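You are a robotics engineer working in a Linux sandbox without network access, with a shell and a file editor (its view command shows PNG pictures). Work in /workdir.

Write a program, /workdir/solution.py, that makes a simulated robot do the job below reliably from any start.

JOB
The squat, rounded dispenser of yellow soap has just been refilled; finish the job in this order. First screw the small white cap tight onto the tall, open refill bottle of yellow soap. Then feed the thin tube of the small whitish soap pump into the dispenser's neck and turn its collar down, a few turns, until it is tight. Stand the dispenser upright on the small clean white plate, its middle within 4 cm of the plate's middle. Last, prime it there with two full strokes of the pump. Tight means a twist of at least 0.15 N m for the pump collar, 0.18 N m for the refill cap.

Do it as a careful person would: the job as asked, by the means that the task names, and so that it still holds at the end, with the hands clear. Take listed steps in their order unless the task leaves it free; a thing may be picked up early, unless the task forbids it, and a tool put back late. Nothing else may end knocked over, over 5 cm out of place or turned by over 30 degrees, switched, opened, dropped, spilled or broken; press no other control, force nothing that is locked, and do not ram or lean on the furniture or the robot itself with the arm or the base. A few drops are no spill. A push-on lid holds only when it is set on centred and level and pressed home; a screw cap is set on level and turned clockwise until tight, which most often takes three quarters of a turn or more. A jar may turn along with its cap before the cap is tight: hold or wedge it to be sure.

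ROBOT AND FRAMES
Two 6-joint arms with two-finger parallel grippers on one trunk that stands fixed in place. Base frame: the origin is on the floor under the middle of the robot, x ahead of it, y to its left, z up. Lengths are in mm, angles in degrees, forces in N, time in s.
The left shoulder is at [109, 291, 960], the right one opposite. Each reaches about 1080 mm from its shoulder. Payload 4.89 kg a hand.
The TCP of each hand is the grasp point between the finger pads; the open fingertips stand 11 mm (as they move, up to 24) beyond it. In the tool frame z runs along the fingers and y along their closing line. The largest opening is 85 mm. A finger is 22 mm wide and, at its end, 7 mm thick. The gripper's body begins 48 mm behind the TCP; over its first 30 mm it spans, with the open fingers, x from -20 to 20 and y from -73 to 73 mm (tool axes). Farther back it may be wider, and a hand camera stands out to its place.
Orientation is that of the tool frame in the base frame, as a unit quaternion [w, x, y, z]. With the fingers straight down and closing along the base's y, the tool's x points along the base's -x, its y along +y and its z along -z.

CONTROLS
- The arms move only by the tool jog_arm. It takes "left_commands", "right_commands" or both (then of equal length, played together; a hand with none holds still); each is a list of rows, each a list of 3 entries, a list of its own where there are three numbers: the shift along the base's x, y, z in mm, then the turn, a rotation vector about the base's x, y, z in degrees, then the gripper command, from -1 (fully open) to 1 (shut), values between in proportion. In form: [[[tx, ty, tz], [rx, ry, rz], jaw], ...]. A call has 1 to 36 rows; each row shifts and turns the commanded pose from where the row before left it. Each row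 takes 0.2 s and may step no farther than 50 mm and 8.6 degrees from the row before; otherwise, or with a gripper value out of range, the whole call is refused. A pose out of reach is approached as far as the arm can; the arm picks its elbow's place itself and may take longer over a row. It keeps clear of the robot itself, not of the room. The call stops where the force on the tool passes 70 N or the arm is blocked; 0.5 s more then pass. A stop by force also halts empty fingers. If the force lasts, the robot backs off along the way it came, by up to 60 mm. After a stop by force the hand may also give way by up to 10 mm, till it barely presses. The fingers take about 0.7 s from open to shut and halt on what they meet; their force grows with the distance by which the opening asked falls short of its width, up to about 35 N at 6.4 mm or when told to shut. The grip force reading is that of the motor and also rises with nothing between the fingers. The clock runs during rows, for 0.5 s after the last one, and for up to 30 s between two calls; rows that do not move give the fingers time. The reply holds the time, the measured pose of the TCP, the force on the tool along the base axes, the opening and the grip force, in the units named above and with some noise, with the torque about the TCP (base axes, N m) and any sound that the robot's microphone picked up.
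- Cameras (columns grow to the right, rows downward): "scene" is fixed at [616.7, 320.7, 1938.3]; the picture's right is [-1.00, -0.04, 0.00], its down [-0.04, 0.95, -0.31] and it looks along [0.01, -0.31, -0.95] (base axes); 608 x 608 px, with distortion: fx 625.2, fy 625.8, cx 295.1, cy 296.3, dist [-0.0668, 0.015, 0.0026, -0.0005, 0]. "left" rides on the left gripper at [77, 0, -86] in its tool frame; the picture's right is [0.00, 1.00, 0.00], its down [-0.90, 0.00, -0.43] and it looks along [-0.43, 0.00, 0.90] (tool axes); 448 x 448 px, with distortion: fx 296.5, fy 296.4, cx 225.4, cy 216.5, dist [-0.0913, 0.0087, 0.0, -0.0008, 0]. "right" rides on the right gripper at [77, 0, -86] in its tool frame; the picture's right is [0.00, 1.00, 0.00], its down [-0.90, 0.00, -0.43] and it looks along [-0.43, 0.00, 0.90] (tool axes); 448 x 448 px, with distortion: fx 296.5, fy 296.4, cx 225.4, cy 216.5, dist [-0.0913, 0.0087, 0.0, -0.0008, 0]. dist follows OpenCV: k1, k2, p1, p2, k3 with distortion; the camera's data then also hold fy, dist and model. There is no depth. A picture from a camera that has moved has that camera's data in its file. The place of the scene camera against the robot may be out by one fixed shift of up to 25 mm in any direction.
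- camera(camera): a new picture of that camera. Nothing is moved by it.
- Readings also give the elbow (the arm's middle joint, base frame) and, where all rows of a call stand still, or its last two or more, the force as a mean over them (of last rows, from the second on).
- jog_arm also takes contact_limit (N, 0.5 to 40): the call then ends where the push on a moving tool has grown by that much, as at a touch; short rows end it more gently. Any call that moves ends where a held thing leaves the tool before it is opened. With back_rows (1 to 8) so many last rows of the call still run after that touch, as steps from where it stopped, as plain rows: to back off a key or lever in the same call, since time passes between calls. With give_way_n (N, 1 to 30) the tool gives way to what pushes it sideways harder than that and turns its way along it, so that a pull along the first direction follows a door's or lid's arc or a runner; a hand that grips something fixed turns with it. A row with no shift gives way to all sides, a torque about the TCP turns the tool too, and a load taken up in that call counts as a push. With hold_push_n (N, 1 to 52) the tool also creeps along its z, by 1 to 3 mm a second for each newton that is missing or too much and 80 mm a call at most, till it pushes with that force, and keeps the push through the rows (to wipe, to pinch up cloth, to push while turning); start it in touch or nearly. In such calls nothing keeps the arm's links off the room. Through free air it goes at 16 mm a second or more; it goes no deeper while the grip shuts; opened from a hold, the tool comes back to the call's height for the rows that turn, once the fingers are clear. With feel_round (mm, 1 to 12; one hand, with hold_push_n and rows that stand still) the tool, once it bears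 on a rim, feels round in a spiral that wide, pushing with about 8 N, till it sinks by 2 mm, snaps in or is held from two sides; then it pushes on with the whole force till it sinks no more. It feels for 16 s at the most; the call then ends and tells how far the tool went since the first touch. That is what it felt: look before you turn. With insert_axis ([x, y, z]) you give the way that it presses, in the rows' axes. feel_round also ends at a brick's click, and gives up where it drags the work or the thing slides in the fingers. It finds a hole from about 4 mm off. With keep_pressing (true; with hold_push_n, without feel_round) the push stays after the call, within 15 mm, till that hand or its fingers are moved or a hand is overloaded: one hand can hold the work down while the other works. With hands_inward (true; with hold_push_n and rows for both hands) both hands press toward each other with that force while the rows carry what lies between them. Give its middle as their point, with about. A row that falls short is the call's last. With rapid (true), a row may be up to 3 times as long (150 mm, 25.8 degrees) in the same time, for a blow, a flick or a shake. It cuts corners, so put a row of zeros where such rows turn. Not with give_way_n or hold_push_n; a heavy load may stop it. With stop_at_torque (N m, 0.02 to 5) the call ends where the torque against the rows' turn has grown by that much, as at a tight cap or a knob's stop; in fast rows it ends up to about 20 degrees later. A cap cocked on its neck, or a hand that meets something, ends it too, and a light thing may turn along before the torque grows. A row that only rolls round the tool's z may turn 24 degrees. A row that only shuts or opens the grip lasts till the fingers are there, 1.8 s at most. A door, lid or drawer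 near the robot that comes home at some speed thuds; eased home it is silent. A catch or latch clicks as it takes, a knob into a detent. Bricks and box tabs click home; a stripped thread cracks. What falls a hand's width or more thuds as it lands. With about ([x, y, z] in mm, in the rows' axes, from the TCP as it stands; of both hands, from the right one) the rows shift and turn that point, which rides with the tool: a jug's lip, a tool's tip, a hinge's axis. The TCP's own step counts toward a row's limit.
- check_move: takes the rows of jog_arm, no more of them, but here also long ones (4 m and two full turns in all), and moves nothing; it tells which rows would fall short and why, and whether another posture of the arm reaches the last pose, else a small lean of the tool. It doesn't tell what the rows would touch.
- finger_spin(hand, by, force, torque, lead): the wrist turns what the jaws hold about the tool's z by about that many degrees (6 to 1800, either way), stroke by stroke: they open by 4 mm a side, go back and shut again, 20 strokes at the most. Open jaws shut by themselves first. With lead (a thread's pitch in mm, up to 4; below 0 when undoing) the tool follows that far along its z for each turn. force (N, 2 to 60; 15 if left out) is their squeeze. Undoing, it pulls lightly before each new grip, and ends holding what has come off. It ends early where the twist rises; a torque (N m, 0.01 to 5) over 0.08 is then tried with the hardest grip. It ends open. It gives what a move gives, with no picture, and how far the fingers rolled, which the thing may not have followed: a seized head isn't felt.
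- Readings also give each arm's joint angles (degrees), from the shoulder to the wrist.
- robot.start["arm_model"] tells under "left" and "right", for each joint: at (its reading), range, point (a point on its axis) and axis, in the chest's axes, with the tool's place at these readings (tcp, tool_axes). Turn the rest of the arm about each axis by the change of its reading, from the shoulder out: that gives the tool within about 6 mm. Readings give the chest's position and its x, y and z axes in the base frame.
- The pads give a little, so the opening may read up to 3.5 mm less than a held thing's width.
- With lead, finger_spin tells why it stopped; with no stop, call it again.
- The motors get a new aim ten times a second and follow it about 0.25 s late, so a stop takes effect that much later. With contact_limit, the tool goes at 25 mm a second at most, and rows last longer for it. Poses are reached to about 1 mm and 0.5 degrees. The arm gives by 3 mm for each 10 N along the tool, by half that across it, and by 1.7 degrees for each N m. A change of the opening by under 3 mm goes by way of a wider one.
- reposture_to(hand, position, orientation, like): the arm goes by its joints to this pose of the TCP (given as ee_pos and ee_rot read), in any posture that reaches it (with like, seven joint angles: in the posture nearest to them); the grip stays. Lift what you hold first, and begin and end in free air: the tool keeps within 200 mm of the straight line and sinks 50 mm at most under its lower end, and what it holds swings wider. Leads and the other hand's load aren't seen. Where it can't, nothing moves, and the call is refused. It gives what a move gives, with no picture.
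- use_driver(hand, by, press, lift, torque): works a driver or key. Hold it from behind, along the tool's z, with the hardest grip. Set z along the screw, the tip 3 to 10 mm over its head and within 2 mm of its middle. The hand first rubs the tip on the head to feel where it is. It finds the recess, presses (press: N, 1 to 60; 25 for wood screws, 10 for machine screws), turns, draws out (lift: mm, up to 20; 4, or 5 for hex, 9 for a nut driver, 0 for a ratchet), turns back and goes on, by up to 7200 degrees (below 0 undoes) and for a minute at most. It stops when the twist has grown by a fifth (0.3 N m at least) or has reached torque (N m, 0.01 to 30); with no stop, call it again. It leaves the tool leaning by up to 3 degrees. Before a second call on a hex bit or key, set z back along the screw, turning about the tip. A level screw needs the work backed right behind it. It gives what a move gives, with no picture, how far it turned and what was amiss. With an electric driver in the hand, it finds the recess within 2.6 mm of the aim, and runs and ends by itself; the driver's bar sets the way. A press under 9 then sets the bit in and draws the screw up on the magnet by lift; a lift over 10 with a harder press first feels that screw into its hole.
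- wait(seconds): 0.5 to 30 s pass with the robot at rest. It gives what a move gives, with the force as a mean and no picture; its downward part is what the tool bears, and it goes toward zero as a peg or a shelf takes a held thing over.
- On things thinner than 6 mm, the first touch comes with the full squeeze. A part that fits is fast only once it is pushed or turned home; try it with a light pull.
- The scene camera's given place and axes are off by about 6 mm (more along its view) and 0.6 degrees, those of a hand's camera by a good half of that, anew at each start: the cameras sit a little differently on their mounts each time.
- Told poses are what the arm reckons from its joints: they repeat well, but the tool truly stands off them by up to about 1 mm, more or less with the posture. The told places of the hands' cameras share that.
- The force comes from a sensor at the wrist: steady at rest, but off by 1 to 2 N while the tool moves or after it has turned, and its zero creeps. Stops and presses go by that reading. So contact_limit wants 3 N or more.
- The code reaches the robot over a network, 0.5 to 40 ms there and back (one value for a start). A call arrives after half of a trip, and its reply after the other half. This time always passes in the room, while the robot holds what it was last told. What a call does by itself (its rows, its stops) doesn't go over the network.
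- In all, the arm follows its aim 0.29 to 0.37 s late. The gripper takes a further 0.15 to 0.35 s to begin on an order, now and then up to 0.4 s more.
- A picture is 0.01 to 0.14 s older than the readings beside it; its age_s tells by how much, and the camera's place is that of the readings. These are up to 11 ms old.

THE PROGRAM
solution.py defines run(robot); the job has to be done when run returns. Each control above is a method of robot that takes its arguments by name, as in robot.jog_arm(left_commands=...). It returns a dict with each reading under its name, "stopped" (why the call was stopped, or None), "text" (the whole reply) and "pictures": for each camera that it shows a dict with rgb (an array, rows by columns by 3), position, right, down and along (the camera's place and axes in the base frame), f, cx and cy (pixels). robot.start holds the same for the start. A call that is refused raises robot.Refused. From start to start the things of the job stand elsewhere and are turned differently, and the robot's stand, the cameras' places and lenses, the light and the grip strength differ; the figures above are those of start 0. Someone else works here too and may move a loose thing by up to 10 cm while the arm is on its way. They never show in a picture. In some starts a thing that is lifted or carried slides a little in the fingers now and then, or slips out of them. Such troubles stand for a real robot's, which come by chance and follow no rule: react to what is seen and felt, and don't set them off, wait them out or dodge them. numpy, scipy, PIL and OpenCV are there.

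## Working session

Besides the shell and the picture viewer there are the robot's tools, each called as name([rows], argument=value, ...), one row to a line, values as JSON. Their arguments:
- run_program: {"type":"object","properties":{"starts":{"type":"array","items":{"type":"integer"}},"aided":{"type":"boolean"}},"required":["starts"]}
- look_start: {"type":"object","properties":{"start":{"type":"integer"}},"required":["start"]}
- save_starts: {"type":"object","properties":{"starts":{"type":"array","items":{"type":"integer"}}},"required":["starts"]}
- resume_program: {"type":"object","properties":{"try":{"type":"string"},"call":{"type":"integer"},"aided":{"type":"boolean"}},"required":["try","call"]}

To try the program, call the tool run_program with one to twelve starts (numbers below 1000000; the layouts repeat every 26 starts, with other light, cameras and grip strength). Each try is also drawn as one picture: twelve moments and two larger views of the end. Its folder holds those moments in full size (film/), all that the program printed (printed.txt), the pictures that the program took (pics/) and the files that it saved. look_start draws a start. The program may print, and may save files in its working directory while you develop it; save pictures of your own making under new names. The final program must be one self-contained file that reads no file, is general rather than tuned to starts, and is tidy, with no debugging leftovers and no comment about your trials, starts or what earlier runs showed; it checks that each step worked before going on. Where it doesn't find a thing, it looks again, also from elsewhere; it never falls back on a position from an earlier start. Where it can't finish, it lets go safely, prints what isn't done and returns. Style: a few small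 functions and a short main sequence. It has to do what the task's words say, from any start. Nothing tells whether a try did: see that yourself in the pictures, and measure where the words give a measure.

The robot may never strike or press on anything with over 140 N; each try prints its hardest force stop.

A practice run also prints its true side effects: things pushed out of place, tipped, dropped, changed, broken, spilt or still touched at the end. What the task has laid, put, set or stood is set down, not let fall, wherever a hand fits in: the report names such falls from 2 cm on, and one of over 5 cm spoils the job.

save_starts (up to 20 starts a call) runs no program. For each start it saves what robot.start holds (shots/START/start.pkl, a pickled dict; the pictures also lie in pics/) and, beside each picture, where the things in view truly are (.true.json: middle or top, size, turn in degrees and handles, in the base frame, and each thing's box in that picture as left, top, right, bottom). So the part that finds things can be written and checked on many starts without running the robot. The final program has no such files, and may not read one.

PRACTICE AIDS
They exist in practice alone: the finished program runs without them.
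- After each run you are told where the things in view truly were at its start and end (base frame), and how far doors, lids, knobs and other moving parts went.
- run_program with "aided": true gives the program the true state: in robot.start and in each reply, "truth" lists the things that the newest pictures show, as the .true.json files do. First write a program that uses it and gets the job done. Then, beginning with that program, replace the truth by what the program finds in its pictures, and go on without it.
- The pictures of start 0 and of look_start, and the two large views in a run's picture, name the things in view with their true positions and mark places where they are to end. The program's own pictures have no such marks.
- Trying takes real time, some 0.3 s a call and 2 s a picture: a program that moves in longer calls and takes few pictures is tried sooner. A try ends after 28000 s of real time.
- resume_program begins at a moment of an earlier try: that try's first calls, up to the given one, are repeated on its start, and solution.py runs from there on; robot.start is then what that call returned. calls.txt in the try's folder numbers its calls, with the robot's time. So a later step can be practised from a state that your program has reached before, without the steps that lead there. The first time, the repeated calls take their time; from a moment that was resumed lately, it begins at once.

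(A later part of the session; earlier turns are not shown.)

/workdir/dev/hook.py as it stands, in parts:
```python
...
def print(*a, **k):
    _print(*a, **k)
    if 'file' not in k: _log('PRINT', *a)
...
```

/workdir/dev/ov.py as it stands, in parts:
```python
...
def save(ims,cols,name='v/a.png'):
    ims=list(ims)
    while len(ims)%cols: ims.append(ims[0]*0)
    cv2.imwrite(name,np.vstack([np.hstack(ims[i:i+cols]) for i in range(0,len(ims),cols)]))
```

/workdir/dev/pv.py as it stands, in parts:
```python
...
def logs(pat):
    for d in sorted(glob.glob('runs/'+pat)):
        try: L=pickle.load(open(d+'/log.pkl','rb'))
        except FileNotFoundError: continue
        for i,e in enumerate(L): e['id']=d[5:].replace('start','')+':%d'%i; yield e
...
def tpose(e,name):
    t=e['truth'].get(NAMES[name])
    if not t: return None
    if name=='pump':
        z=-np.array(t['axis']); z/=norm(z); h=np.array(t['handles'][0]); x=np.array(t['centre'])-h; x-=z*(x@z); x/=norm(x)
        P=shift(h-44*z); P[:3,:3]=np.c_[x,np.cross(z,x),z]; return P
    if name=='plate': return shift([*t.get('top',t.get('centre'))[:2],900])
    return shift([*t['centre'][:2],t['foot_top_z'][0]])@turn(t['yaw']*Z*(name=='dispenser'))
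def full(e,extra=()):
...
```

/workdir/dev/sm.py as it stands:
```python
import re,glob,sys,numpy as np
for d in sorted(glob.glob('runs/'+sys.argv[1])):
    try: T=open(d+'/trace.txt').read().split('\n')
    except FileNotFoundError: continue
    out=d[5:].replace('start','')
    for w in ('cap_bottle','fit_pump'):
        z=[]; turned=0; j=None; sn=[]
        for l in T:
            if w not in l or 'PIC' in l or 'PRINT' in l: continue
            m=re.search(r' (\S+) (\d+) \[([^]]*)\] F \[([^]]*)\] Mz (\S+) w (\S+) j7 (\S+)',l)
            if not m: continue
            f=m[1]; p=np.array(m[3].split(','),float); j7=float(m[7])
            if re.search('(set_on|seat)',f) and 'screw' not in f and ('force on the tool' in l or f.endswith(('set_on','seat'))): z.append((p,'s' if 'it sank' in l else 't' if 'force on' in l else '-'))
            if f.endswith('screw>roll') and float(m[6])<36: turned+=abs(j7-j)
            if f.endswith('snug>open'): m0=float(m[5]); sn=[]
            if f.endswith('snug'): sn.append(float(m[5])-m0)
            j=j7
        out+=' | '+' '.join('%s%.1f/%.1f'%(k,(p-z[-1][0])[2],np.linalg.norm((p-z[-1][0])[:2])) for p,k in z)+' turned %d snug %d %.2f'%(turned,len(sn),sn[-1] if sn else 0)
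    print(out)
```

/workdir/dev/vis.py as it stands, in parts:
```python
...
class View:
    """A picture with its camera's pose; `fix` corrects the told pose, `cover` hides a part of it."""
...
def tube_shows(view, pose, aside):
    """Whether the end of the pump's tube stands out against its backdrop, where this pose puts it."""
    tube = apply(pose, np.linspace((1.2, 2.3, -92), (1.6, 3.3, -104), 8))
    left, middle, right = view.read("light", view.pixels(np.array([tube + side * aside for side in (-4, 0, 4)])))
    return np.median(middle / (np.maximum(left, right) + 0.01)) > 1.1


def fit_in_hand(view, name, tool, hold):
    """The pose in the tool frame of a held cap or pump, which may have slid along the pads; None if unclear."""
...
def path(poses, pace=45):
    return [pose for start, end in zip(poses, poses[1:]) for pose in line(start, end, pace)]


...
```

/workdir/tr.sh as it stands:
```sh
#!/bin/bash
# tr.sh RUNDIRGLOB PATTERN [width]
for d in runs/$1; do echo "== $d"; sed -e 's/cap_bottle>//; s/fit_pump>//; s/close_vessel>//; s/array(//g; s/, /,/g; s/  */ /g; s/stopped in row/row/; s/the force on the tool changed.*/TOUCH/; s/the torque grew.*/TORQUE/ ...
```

run_program(starts=[13,7,0,24], aided=true)

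```text
start 13: the program ran to its end; ended at 349 s after 190 calls; force stops 0; side effects: none; picture: runs/015_start13/film.png
truly, at the start (base frame, mm): soap refill bottle middle [518.0, -292.0, 993.0], turned 127.0 degrees; soap dispenser middle [522.0, 153.0, 965.0], turned 101.0 degrees; side plate top [804.0, 26.0, 906.0], turned -2.0 degrees; soap pump middle [603.0, 251.0, 912.0], slid to -0.0 (shut 0.0, open 11.0); refill cap middle [630.0, -350.0, 909.0], turned -90.0 degrees
truly, at the end (base frame, mm): soap refill bottle middle [518.0, -291.0, 993.0], turned 128.0 degrees; soap dispenser middle [804.0, 27.0, 972.0], turned 160.0 degrees; side plate top [804.0, 26.0, 906.0], turned -2.0 degrees; soap pump middle [802.0, 22.0, 1062.0], slid to -0.0 (shut 0.0, open 11.0); refill cap middle [518.0, -291.0, 1079.0], turned 156.0 degrees
truly, parts that move: soap pump slides from 0 (shut) to 11 (open) mm: -0 at the start, -0 to 11 on the way, -0 at the end; dishwasher program dial turns from 0 (shut) to 240 (open) degrees: 0 at the start, 0 to 0 on the way, 0 at the end; dishwasher power button slides from 0 (shut) to 2 (open) mm: -0 at the start, -0 to -0 on the way, -0 at the end; kitchen scale tare button slides from 0 (shut) to 2 (open) mm: -0 at the start, -0 to -0 on the way, -0 at the end; top right drawer unit drawer slides from 0 (shut) to 575 (open) mm: 0 at the start, 0 to 0 on the way, 0 at the end; kettle switch turns from 0 (shut) to 14 (open) degrees: 0 at the start, 0 to 0 on the way, 0 at the end; second right drawer unit drawer slides from 0 (shut) to 575 (open) mm: 0 at the start, 0 to 0 on the way, 0 at the end
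sim time 349.2

start 7: the program ran to its end; ended at 370 s after 189 calls; force stops 0; side effects: none; picture: runs/015_start7/film.png
truly, at the start (base frame, mm): soap refill bottle middle [663.0, -65.0, 993.0], turned 67.0 degrees; soap dispenser middle [725.0, 177.0, 965.0], turned 167.0 degrees; side plate top [890.0, 30.0, 906.0], turned -90.0 degrees; soap pump middle [653.0, 301.0, 912.0], slid to -0.0 (shut 0.0, open 11.0); pump collar middle [735.0, 308.0, 914.0], turned -89.0 degrees; refill cap middle [680.0, -300.0, 909.0], turned -90.0 degrees
truly, at the end (base frame, mm): soap refill bottle middle [663.0, -67.0, 993.0], turned 67.0 degrees; soap dispenser middle [889.0, 30.0, 972.0], turned 179.0 degrees; side plate top [890.0, 30.0, 906.0], turned -90.0 degrees; soap pump middle [886.0, 35.0, 1062.0], slid to -0.0 (shut 0.0, open 11.0)
truly, parts that move: soap pump slides from 0 (shut) to 11 (open) mm: -0 at the start, -0 to 11 on the way, -0 at the end; dishwasher program dial turns from 0 (shut) to 240 (open) degrees: 0 at the start, 0 to 0 on the way, 0 at the end; dishwasher power button slides from 0 (shut) to 2 (open) mm: -0 at the start, -0 to -0 on the way, -0 at the end; dishwasher start button slides from 0 (shut) to 2 (open) mm: -0 at the start, -0 to -0 on the way, -0 at the end; kitchen scale tare button slides from 0 (shut) to 2 (open) mm: -0 at the start, -0 to -0 on the way, -0 at the end; kettle switch turns from 0 (shut) to 14 (open) degrees: 0 at the start, 0 to 0 on the way, 0 at the end; top right drawer unit drawer slides from 0 (shut) to 575 (open) mm: 0 at the start, 0 to 0 on the way, 0 at the end
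sim time 370.4

start 0: the program ran to its end; ended at 342 s after 189 calls; force stops 0; side effects: none; picture: runs/015_start0/film.png
truly, at the start (base frame, mm): soap refill bottle middle [658.0, 108.0, 993.0], turned -138.0 degrees; soap dispenser middle [708.0, 256.0, 965.0], turned 139.0 degrees; side plate top [940.0, 80.0, 906.0], turned -90.0 degrees; soap pump middle [703.0, 351.0, 912.0], slid to -0.0 (shut 0.0, open 11.0); pump collar middle [785.0, 358.0, 914.0], turned -89.0 degrees
truly, at the end (base frame, mm): soap refill bottle middle [658.0, 106.0, 993.0], turned -139.0 degrees; soap dispenser middle [938.0, 80.0, 972.0], turned 141.0 degrees; side plate top [940.0, 80.0, 906.0], turned -90.0 degrees; soap pump middle [934.0, 77.0, 1062.0], slid to -0.0 (shut 0.0, open 11.0)
truly, parts that move: soap pump slides from 0 (shut) to 11 (open) mm: -0 at the start, -0 to 11 on the way, -0 at the end; dishwasher program dial turns from 0 (shut) to 240 (open) degrees: 0 at the start, 0 to 0 on the way, 0 at the end; dishwasher power button slides from 0 (shut) to 2 (open) mm: -0 at the start, -0 to -0 on the way, -0 at the end; dishwasher start button slides from 0 (shut) to 2 (open) mm: -0 at the start, -0 to -0 on the way, -0 at the end; kitchen scale tare button slides from 0 (shut) to 2 (open) mm: -0 at the start, -0 to -0 on the way, -0 at the end; top right drawer unit drawer slides from 0 (shut) to 575 (open) mm: 0 at the start, 0 to 0 on the way, 0 at the end; kettle switch turns from 0 (shut) to 14 (open) degrees: 0 at the start, 0 to 0 on the way, 0 at the end; dial turns from 0 (shut) to 355 (open) degrees: 0 at the start, 0 to 0 on the way, 0 at the end
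sim time 341.9

start 24: the program ran to its end; ended at 330 s after 182 calls; force stops 0; side effects: none; picture: runs/015_start24/film.png
truly, at the start (base frame, mm): soap refill bottle middle [636.0, -135.0, 993.0], turned 60.0 degrees; soap dispenser middle [614.0, 206.0, 965.0], turned 146.0 degrees; side plate top [877.0, 63.0, 906.0], turned -15.0 degrees; soap pump middle [653.0, 301.0, 912.0], slid to -0.0 (shut 0.0, open 11.0); pump collar middle [735.0, 308.0, 914.0], turned -89.0 degrees
truly, at the end (base frame, mm): soap refill bottle middle [637.0, -134.0, 993.0], turned 60.0 degrees; soap dispenser middle [876.0, 62.0, 972.0], turned -179.0 degrees; side plate top [877.0, 63.0, 906.0], turned -15.0 degrees; soap pump middle [875.0, 68.0, 1062.0], slid to -0.0 (shut 0.0, open 11.0); refill cap middle [637.0, -134.0, 1079.0], turned -170.0 degrees
truly, parts that move: soap pump slides from 0 (shut) to 11 (open) mm: -0 at the start, -0 to 11 on the way, -0 at the end; dishwasher program dial turns from 0 (shut) to 240 (open) degrees: 0 at the start, 0 to 0 on the way, 0 at the end; dishwasher power button slides from 0 (shut) to 2 (open) mm: -0 at the start, -0 to -0 on the way, -0 at the end; kitchen scale tare button slides from 0 (shut) to 2 (open) mm: -0 at the start, -0 to -0 on the way, -0 at the end; kettle switch turns from 0 (shut) to 14 (open) degrees: 0 at the start, 0 to 0 on the way, 0 at the end; top right drawer unit drawer slides from 0 (shut) to 575 (open) mm: 0 at the start, 0 to 0 on the way, 0 at the end
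sim time 330.0
```

```bash
cd /workdir; ./tr.sh '015_*' 'mouth|in hand|slid|PRINT| fix' 140; ./tr.sh '015_*' '   confirm' | awk '/confirm/{print $3,$4,$5,$6}' | sort -k1,1 -k2,2 | awk '{k=$1" "$4; a[k]=a[k]" "$2"/"$3} END{for(k in a) print k, substr(a[k],1,160)}'; python3 dev/sm.py '015*'
```

```text
== runs/015_start0
 18.6 fix [2.1 4.5 5.7] [-0.07,0.09,-0.26] 514 res 0.15
 33.4 fix [ 1.9 4.2 -9.3] [-0.26,0.04,0.13] 701 res 0.10
 33.4 fix [-5.1 21. 13.8] [-0.05,0.38,0.2] 1077 res 0.08
 48.7 mouth [ 0.5 -1. 0. ]
 65.5 in hand [-0.5 0. 26.3] -> ([-0.4,-1.1,26.1]),[ 0.,-0.,-0.]))
 172.7 mouth [-1. 0.2 0. ]
 189.8 in hand [-12.6 0. 21. ] -> ([-11. , 0.8, 19.2]),[ 2.1, 0. ,-1. ]))
 289.5 slid 0.6981887511916111
 291.1 slid 0.7130866081648226
== runs/015_start13
 19.5 fix [ 2.4 -0.2 -6.2] [-0.15,-0.14,-0.01] 475 res 0.14
 34.9 fix [ 3.7 0.7 -11. ] [0.37,-0.24,0.24] 517 res 0.14
 34.9 fix [-10.5 -3.2 24. ] [0.01,-0.75,0.02] 766 res 0.11
 50.9 mouth [-0.2 1.2 0. ]
 64.7 in hand [ 0. 0. 26.1] -> ([ 0.8, 1. ,25.2]),[-0. ,-0.5, 0. ]))
 170.6 mouth [0.8 1.5 0. ]
 187.2 in hand [-12.7 0. 21. ] -> None
 189.8 in hand [-12.7 0. 21. ] -> None
 191.5 in hand [-12.7 0. 21. ] -> ([-12. , -0.3, 16.6]),[ 3.1, 2.4,-1.6]))
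 297.4 slid 0.2259215219976219
 299.2 slid 0.28826416778224007
== runs/015_start24
 18.9 fix [ 2.3 -0.9 1.7] [0.39,0.24,-0.24] 513 res 0.07
 33.8 fix [-2.7 1. -6.9] [-0.0,-0.07,-0.06] 535 res 0.12
 33.8 fix [-2. 5.9 2.7] [-0.04,-0.72,0.35] 981 res 0.11
 49.2 mouth [0. 1.2 0. ]
 63.0 in hand [ 0.2 0. 26.6] -> ([-1.3, 1.8,27.7]),[ 0. ,-0.5, 0. ]))
 167.5 mouth [-0.5 2.5 0. ]
 182.7 in hand [-12.7 0. 20.4] -> ([-12.2, 0.5, 16.4]),[ 2.4, 1.8,-1.2]))
 279.4 slid 0.36286610878661085
 281.0 slid 0.40690376569037656
== runs/015_start7
 18.8 fix [-3.8 -2.6 5.8] [-0.2,0.01,-0.17] 446 res 0.11
 34.0 fix [ 0.5 2.7 -6. ] [-0.0,-0.21,-0.51] 583 res 0.09
 34.0 fix [ 2.3 20.6 24. ] [0.54,0.54,-0.08] 849 res 0.15
 50.0 mouth [-1. -1.2 0. ]
 63.1 in hand [-0.5 0. 26.6] -> ([-1.3,-1.4,27. ]),[-0. ,-0.3, 0. ]))
 183.5 mouth [-1. -0.8 0. ]
 199.9 in hand [-13.5 0. 21. ] -> ([-11.7, 1. , 23.8]),[ 2.8, 2.5,-1.3]))
 315.3 slid 0.7099500576258163
 317.0 slid 0.7349212447176335
015_0 | t0.0/0.0 turned 452 snug 6 0.53 | t0.0/0.0 turned 558 snug 3 0.44
015_13 | t0.0/0.0 turned 450 snug 5 0.62 | t0.0/0.0 turned 543 snug 4 0.79
015_24 | t0.0/0.0 turned 450 snug 3 0.39 | t0.0/0.0 turned 545 snug 7 0.55
015_7 | t0.0/0.0 turned 446 snug 3 0.57 | t0.0/0.0 turned 532 snug 6 0.54
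```

```bash
cd /workdir && python3 dev/pv.py '015_start[07]' 'stand_on_plate.*carry' ':' ; python3 - <<'EOF'
import cv2; a=cv2.imread('/workdir/v/a.png'); print(a.shape)
EOF
```

```text
(1792, 1792, 3)
```

View /workdir/v/a.png

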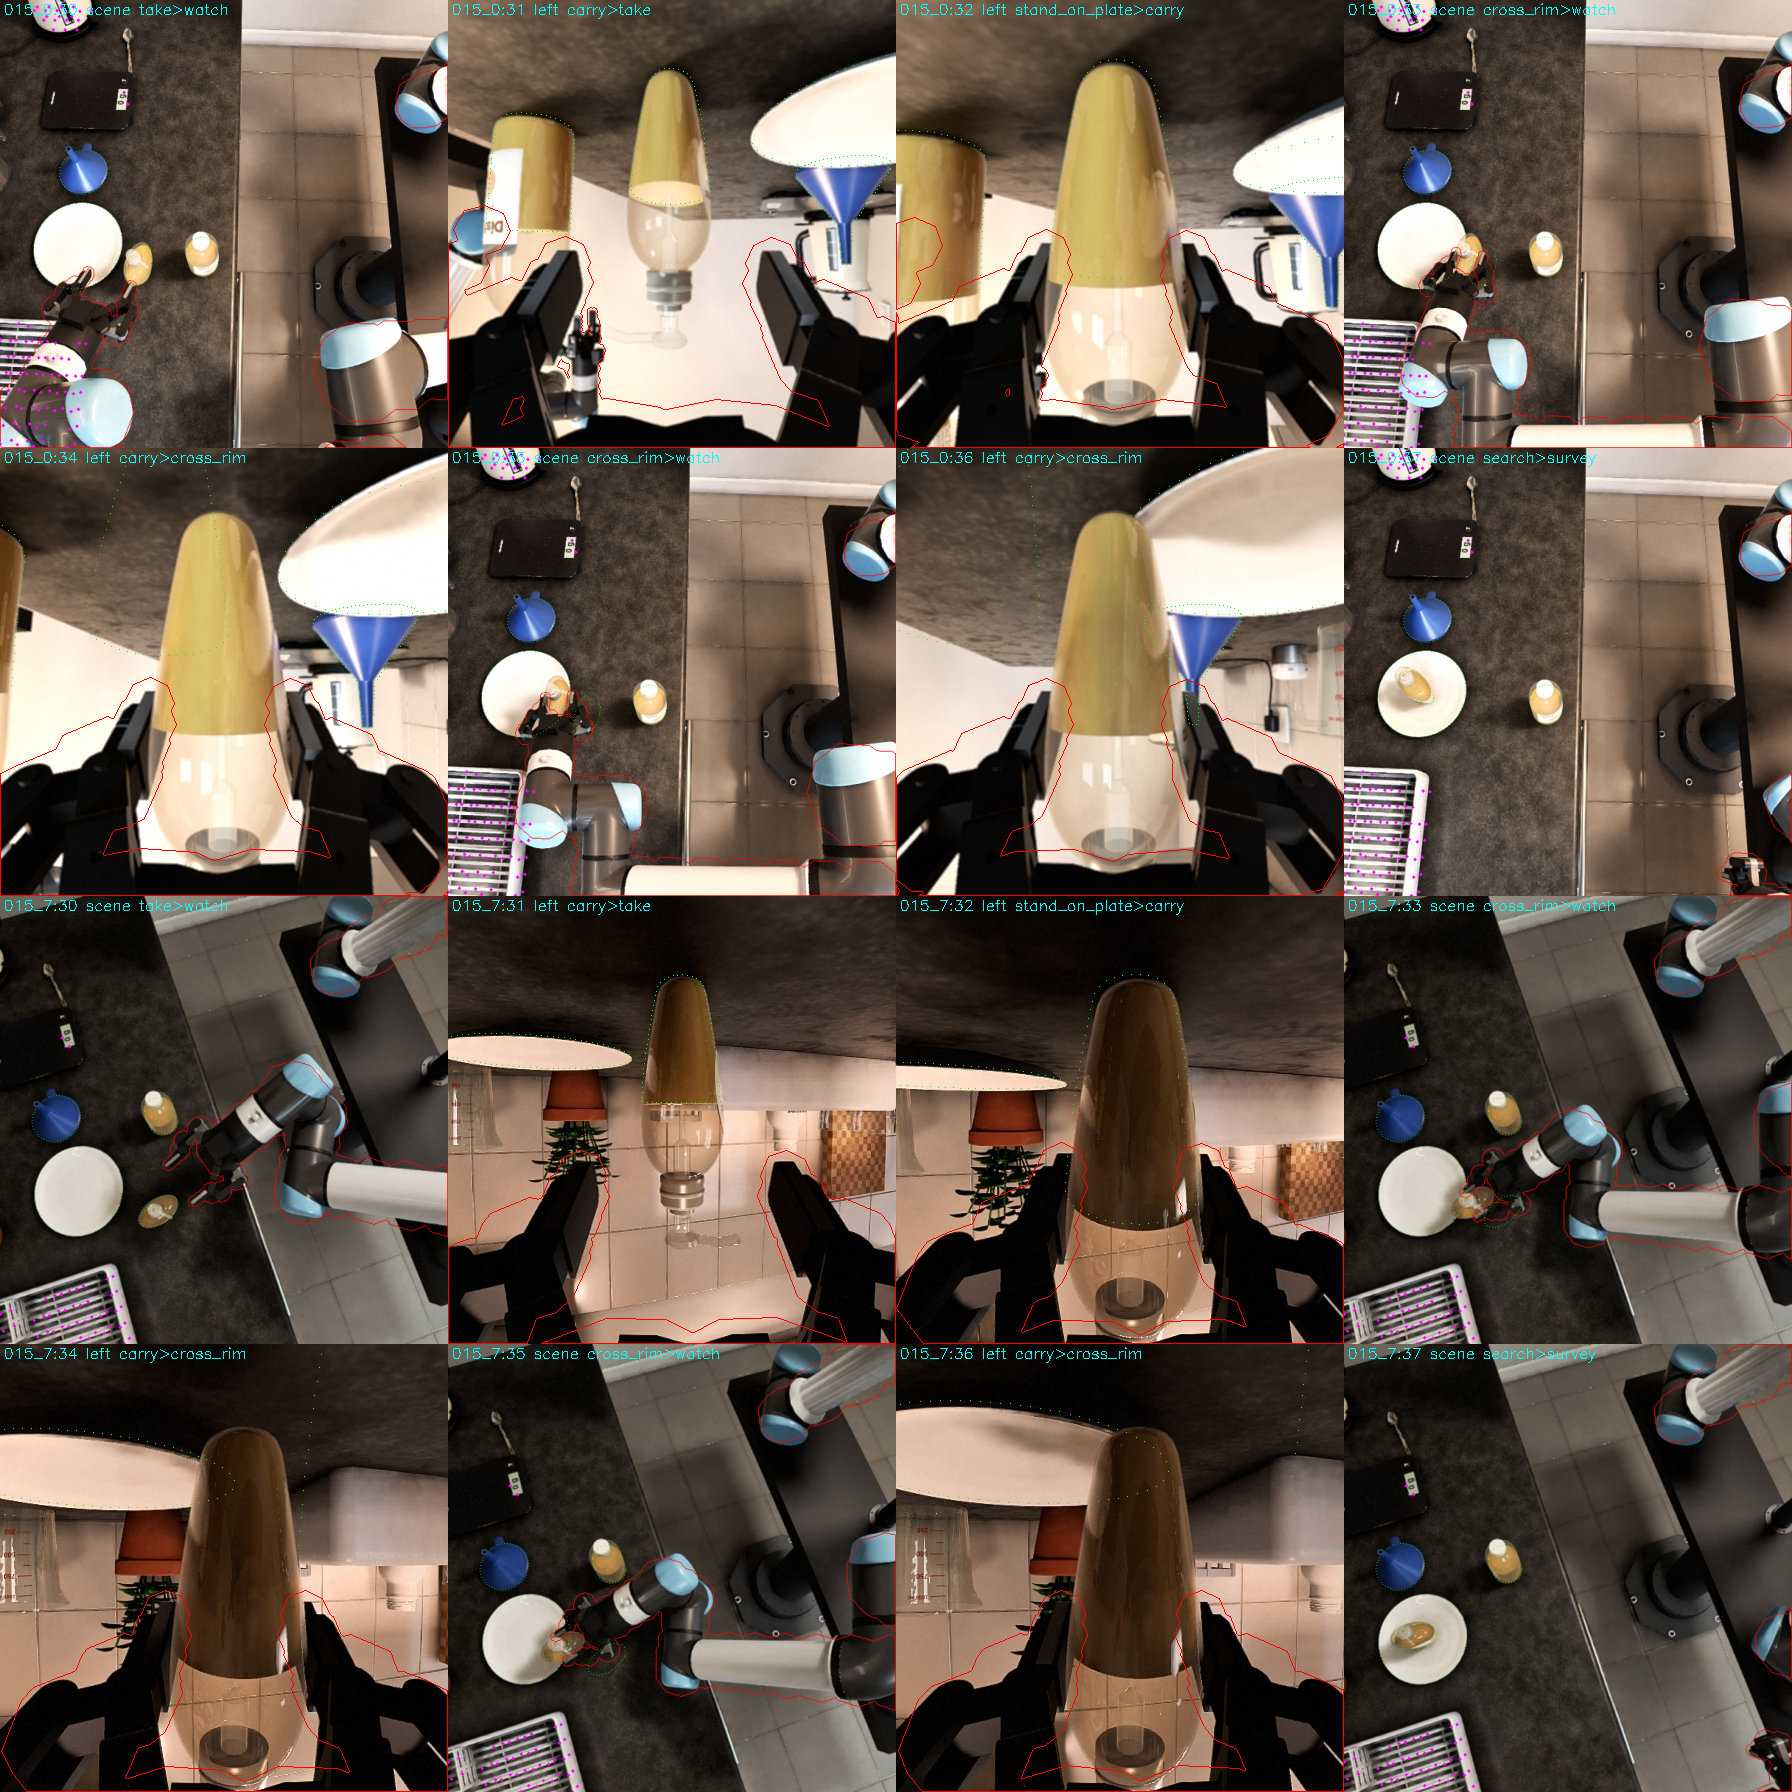

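```bash
cd /workdir && ./tr.sh '015_*' ' confirm ' | awk '/confirm/{print $3,$4,$5,$6}' | sort -k1,1 -k2,2 | awk '{k=$1" "$4; a[k]=a[k]" "$2"/"$3} END{for(k in a) print k, substr(a[k],1,160)}'; ./tr.sh '015_*' 'seat_part|inspect_load.*err' 220
```

```text
dispenser 12  q0.76/d5.1 q0.89/d4.4 q0.92/d2.9 q0.92/d4.2 q0.93/d2.0 q0.93/d3.1 q0.94/d0.7 q0.95/d0.7 q0.95/d1.0 q0.96/d0.2 q0.97/d3.1 q0.98/d1.3 q0.99/d0.5 q0.99/d1.7 q1.00
pump 12  q0.97/d0.5 q0.98/d0.7 q0.98/d1.1 q0.98/d1.1
dispenser 15  q0.64/d4.4 q0.70/d0.8 q0.75/d0.9 q0.75/d1.6 q0.76/d0.4 q0.79/d0.7 q0.81/d0.9 q0.84/d0.1 q0.90/d1.5 q0.94/d0.1 q0.94/d0.2 q0.98/d0.4 q0.99/d0.1 q1.00/d0.0 q1.00
cap 12  q1.00/d0.5 q1.00/d0.6 q1.00/d0.8 q1.00/d1.1
funnel 15  q0.84/d1.3 q0.94/d0.0 q0.94/d0.0 q0.94/d0.0 q0.94/d0.0 q0.94/d0.0 q0.94/d0.0 q0.94/d0.0 q0.94/d0.0 q0.94/d0.0 q0.94/d0.0 q0.94/d0.1 q0.94/d0.1 q0.94/d0.1 q0.94
pump 15  q1.00/d0.0 q1.00/d0.0 q1.00/d0.0 q1.00/d0.0 q1.00/d0.0 q1.00/d0.0 q1.00/d0.0 q1.00/d0.0 q1.00/d0.0 q1.00/d0.0 q1.00/d0.0 q1.00/d0.0 q1.00/d0.0 q1.00/d0.0 q1.00
cap 15  q1.00/d0.0 q1.00/d0.0 q1.00/d0.0 q1.00/d0.0 q1.00/d0.0 q1.00/d0.1 q1.00/d0.1
plate 15  q0.92/d0.5 q0.94/d0.2 q0.94/d0.4 q0.95/d0.3 q0.95/d0.3 q0.99/d0.5 q1.00/d0.0 q1.00/d0.0 q1.00/d0.0 q1.00/d0.0 q1.00/d0.0 q1.00/d0.0 q1.00/d0.0 q1.00/d0.0 q1.00
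bottle 12  q0.84/d2.5 q0.90/d3.4 q0.99/d2.7 q1.00/d3.7
bottle 15  q0.82/d0.3 q0.84/d0.3 q0.85/d0.8 q0.86/d0.1 q0.86/d0.1 q0.86/d0.3 q0.86/d0.4 q0.87/d0.0 q0.87/d0.0 q0.87/d0.0 q0.87/d0.0 q0.87/d0.0 q0.87/d0.1 q0.92/d0.0 q0.92
== runs/015_start0
 65.5 r set_on>inspect_load>travel>move 18 [617.4,147.1,1133.5] F [-0.2,0.1,-0.6] Mz 0.02 w 32.8 j7 16.3 cap err [-0. 0.2 0.2] [-71.0,1] 
 67.1 r set_on>seat_part>move 5 [656.8,106.3,1132.2] F [-0.5,0.6,-0.6] Mz 0.03 w 32.8 j7 12.1 cap err [ 0.4 -1.5 0.1] [-71.0,0] 
 69.1 r set_on>seat_part>move 11 [656.9,106.8,1112.2] F [0.1,0.2,0.5] Mz 0.0 w 32.8 j7 12.2 cap err [ 0.5 -1.2 0.2] [-71.0,1] row 7 (right hand): TOUCH
 74.2 r set_on>seat_part 3 [658.6,106.4,1100.5] F [0.1,0.2,0.6] Mz -0.02 w 32.8 j7 11.9 cap err [ 0.1 -1.4 0.4] [-71.0,0] row 3 (right hand): it sank and bears again,or is held from two sides; the commanded pose is now t
 189.8 l set_on>inspect_load>travel>move 23 [752.5,106.9,1174.0] F [6.2,0.3,3.6] Mz -0.55 w 27.6 j7 48.6 pump err [-0.2 0.3 -0.2] [[0.01,-0.01,-1.0],-0.0] 
 191.5 l set_on>seat_part>move 5 [789.3,144.0,1172.0] F [5.8,0.3,3.1] Mz -0.5 w 27.6 j7 45.4 pump err [-0.5 1.1 1.9] [[0.0,0.0,-1.0],-0.0] 
 198.0 l set_on>seat_part>move 34 [792.2,145.9,1049.5] F [0.1,0.2,0.9] Mz -0.01 w 27.6 j7 44.6 pump err [0.3 1. 1.4] [[0.0,0.0,-1.0],-0.0] row 30 (left hand): TOUCH
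 202.6 l set_on>seat_part 3 [792.5,147.2,1042.5] F [-0.2,-0.1,1.9] Mz -0.02 w 27.6 j7 44.0 pump err [-0.5 1.4 2.4] [[0.0,0.0,-1.0],-0.0] row 3 (left hand): it sank and bears again,or is held from two sides; the commanded
== runs/015_start13
 64.7 r set_on>inspect_load>travel>move 8 [558.0,-251.5,1132.4] F [0.9,-0.2,-0.6] Mz -0.01 w 32.0 j7 13.9 cap err [ 1. 0.4 -0.7] [-114.0,0] 
 66.5 r set_on>seat_part>move 5 [519.2,-291.8,1131.7] F [1.3,0.3,-0.9] Mz 0.01 w 32.0 j7 9.2 cap err [0.5 1.3 0.5] [-114.0,0] 
 69.0 r set_on>seat_part>move 11 [518.9,-291.8,1100.1] F [0.5,-0.3,1.2] Mz 0.03 w 32.0 j7 9.2 cap err [0.1 1.3 0.9] [-114.0,0] row 10 (right hand): TOUCH
 187.2 l set_on>inspect_load>travel>move 22 [633.2,163.6,1174.1] F [-2.4,-1.9,6.6] Mz 0.36 w 27.5 j7 160.4 pump err [-0.2 0.1 -1.3] [[0.0,0.0,-1.0],-0.0] 
 189.8 l set_on>inspect_load>travel>move 8 [512.3,123.0,1173.8] F [-2.4,-1.7,6.3] Mz 0.34 w 27.5 j7 164.9 pump err [ 1.5 -1.4 -0.5] [[0.04,-0.02,-1.0],-0.0] 
 191.5 l set_on>inspect_load>travel>move 4 [552.5,203.1,1174.5] F [-2.1,-1.3,6.1] Mz 0.27 w 27.5 j7 155.5 pump err [ 1.9 -1. -0.9] [[0.03,-0.03,-1.0],-0.0] 
 193.8 l set_on>seat_part>move 7 [597.0,117.5,1171.1] F [-2.5,-0.9,6.4] Mz 0.26 w 27.5 j7 163.4 pump err [-0.5 1.2 1.8] [[0.0,0.0,-1.0],-0.0] 
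 200.3 l set_on>seat_part>move 33 [597.0,121.6,1049.7] F [0.9,-0.6,1.4] Mz -0.01 w 27.5 j7 163.1 pump err [-0.5 1.3 1.4] [[0.0,0.0,-1.0],-0.0] row 30 (left hand): TOUCH
 204.8 l set_on>seat_part 3 [595.4,122.3,1042.5] F [0.9,-1.0,1.4] Mz 0.02 w 27.5 j7 163.3 pump err [-1.2 1.3 1.2] [[0.0,-0.01,-1.0],-0.0] row 3 (left hand): it sank and bears again,or is held from two sides; the commande
== runs/015_start24
 63.0 r set_on>inspect_load>travel>move 15 [556.8,-54.6,1132.4] F [0.0,-0.3,0.6] Mz 0.01 w 32.7 j7 13.6 cap err [ 0.6 -0.6 -0.2] [-80.0,0] 
 65.3 r set_on>seat_part>move 8 [637.4,-134.8,1134.5] F [-0.2,-0.9,-0.1] Mz 0.01 w 32.7 j7 4.2 cap err [ 2.2 1.1 -1.2] [-80.0,0] 
 67.5 r set_on>seat_part>move 12 [637.3,-135.3,1112.5] F [-0.1,-0.3,1.2] Mz 0.0 w 32.7 j7 4.3 cap err [ 1.8 1.4 -1.2] [-80.0,1] row 8 (right hand): TOUCH
 73.0 r set_on>seat_part 3 [638.4,-134.4,1100.9] F [0.7,-0.2,1.3] Mz 0.0 w 32.7 j7 4.2 cap err [ 2. 1.4 -0.8] [-80.0,0] row 3 (right hand): it sank and bears again,or is held from two sides; the commanded pose is now t [
 182.7 l set_on>inspect_load>travel>move 22 [665.5,138.4,1174.5] F [-2.2,-2.1,-4.0] Mz 0.05 w 27.5 j7 23.6 pump err [-2.6 -1.9 -1.6] [[-0.02,-0.03,-1.0],-0.0] 
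 184.2 l set_on>seat_part>move 4 [657.2,174.6,1171.9] F [-2.0,-2.5,-4.9] Mz 0.0 w 27.5 j7 23.0 pump err [-0.4 1.2 0.6] [[0.0,0.0,-1.0],-0.0] 
 190.8 l set_on>seat_part>move 34 [661.5,177.2,1049.0] F [-0.8,0.8,1.9] Mz 0.13 w 27.5 j7 22.9 pump err [-0.1 0.8 0.7] [[0.0,0.0,-1.0],-0.0] row 31 (left hand): TOUCH
 197.5 l set_on>seat_part 3 [660.4,176.4,1042.0] F [0.1,0.4,2.3] Mz 0.0 w 27.5 j7 22.7 pump err [-0. 1.2 0.7] [[0.0,-0.03,-1.0],-0.0] row 3 (left hand): it sank and bears again,or is held from two sides; the commanded po
== runs/015_start7
 63.1 r set_on>inspect_load>travel>move 7 [623.8,-145.9,1133.1] F [0.3,0.5,-0.3] Mz -0.01 w 32.8 j7 4.0 cap err [0.1 1. 0.5] [-80.0,1] 
 65.3 r set_on>seat_part>move 7 [660.8,-67.0,1132.6] F [-0.1,0.4,-0.3] Mz -0.02 w 32.8 j7 9.6 cap err [ 1.4 -1. -0.4] [-80.0,0] 
 67.3 r set_on>seat_part>move 11 [661.3,-66.2,1112.2] F [0.8,-0.4,-0.2] Mz 0.0 w 32.8 j7 9.5 cap err [ 0.6 -1.2 -0.8] [-80.0,0] row 7 (right hand): TOUCH
 85.8 r set_on>seat_part 3 [661.6,-66.3,1101.1] F [1.7,1.7,4.0] Mz -0.02 w 33.2 j7 10.3 cap err [ 1. -1.2 0.1] [-80.0,1] ['the right tool went since the first touch: [0.4,-0.1,0.4]']
 199.9 l set_on>inspect_load>travel>move 23 [733.1,107.6,1173.5] F [2.3,-1.5,2.4] Mz -0.39 w 27.6 j7 37.3 pump err [0.3 0.9 0.3] [[0.01,0.0,-1.0],-0.0] 
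 201.5 l set_on>seat_part>move 4 [728.5,145.0,1175.3] F [2.4,-1.7,2.0] Mz -0.41 w 27.6 j7 36.8 pump err [-2.1 -1.7 -0. ] [[0.03,0.03,-1.0],-0.0] 
 208.1 l set_on>seat_part>move 34 [733.0,148.1,1051.6] F [0.1,0.4,1.3] Mz 0.03 w 27.6 j7 36.5 pump err [-2.6 -1.6 0.3] [[0.03,0.03,-1.0],-0.0] row 31 (left hand): TOUCH
 217.6 l set_on>seat_part 3 [730.4,145.9,1044.5] F [0.2,0.2,1.1] Mz 0.05 w 27.6 j7 36.6 pump err [-1.7 -1.6 0.3] [[0.02,0.02,-1.0],-0.0] row 3 (left hand): it sank and bears again,or is held from two sides; the commanded
```

```bash
cd /workdir && cat > dev/t22.py <<'EOF'
import sys; sys.path.insert(0,'dev')
from pv import *
ims=[]
for e in logs(sys.argv[1]):
    if 'inspect_load' in e['where'] and e['arms'][e['cam']]['load']=='pump':
        a=e['arms'][e['cam']]; v=View(e['pic'],a['fix'])
        F=vis.fit; qs=[]
        def f(*x):
            r=F(*x); qs.append((round(r[1],2),int(tube_shows(v,r[0],a['pose'][:3,1])))); return r
        vis.fit=f
        h=fit_in_hand(v,'pump',a['pose'],a['hold']); vis.fit=F
        print(e['id'],qs)
        ims.append(full(e))
ov.save(ims[:6],3)
EOF
python3 dev/t22.py '015*'
```

```text
015_0:28 [(np.float64(0.76), 1)]
015_13:28 [(np.float64(0.66), 1), (np.float64(0.66), 1), (np.float64(0.64), 0), (np.float64(0.63), 1), (np.float64(0.66), 0)]
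015_13:29 [(np.float64(0.83), 0), (np.float64(0.69), 0), (np.float64(0.83), 0), (np.float64(0.69), 0), (np.float64(0.82), 0)]
015_13:30 [(np.float64(0.77), 0), (np.float64(0.79), 1)]
015_24:28 [(np.float64(0.91), 0), (np.float64(0.88), 1)]
015_7:28 [(np.float64(0.88), 1)]
```

View /workdir/v/a.png

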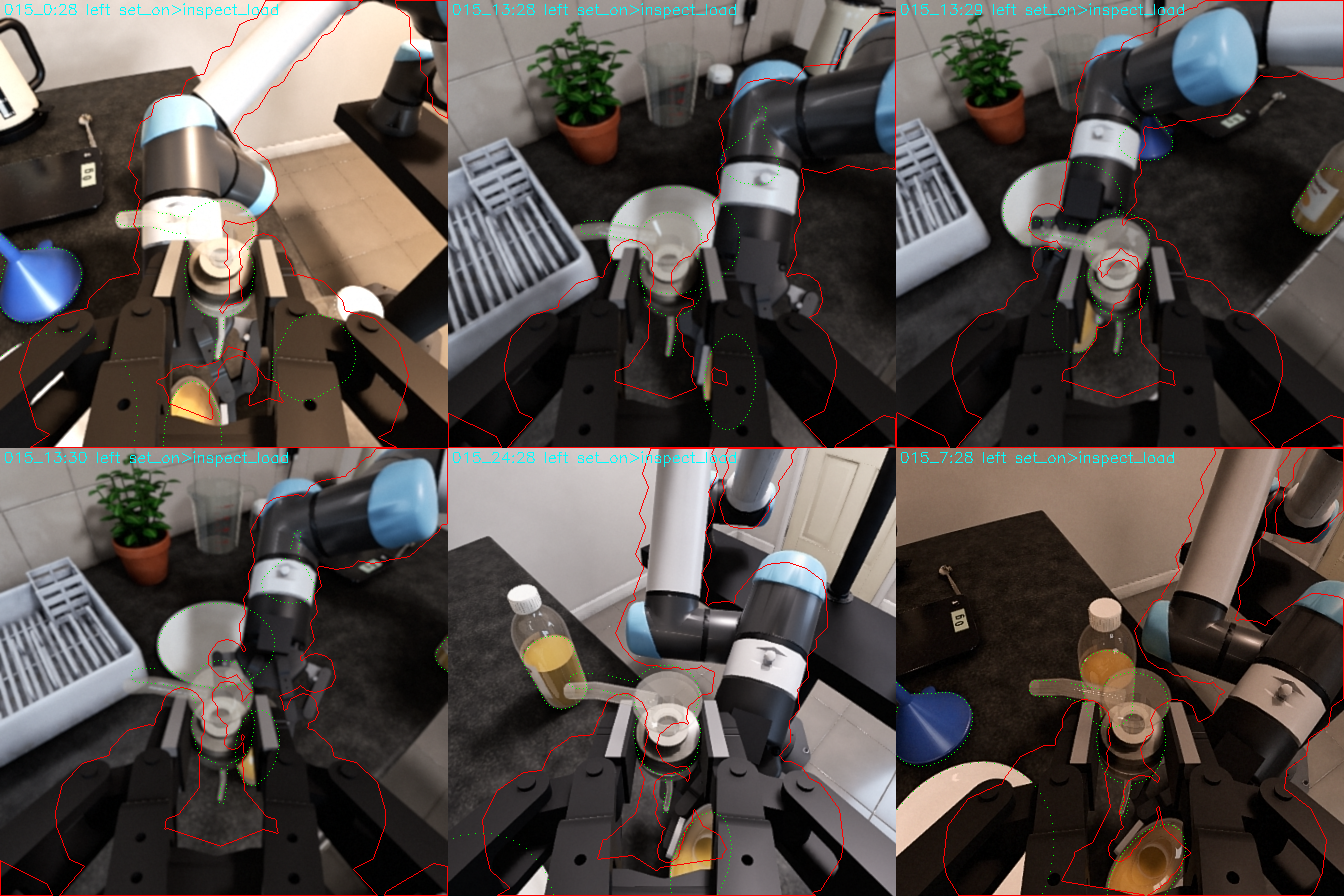

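```bash
cd /workdir && cat > dev/t23.py <<'EOF'
import sys; sys.path.insert(0,'dev')
from pv import *
ims=[]
for e in logs(sys.argv[1]):
    if e['cam']!='scene' and e['arms'][e['cam']]['load']=='pump':
        a=e['arms'][e['cam']]; v=View(e['pic'],a['fix']); P=tpose(e,'pump')
        im=cv2.resize(np.array(e['pic']['rgb'])[190:380,165:285,::-1],None,fx=3,fy=3,interpolation=cv2.INTER_CUBIC)
        im=(255*(im/255.)**.7).astype(np.uint8)
        cv2.putText(im,e['id'],(3,14),0,.5,(255,255,0),1)
        ims.append(im)
print(len(ims))
ov.save(ims[-10:],5)
EOF
python3 dev/t23.py '01[45]*'
```

```text
17
```

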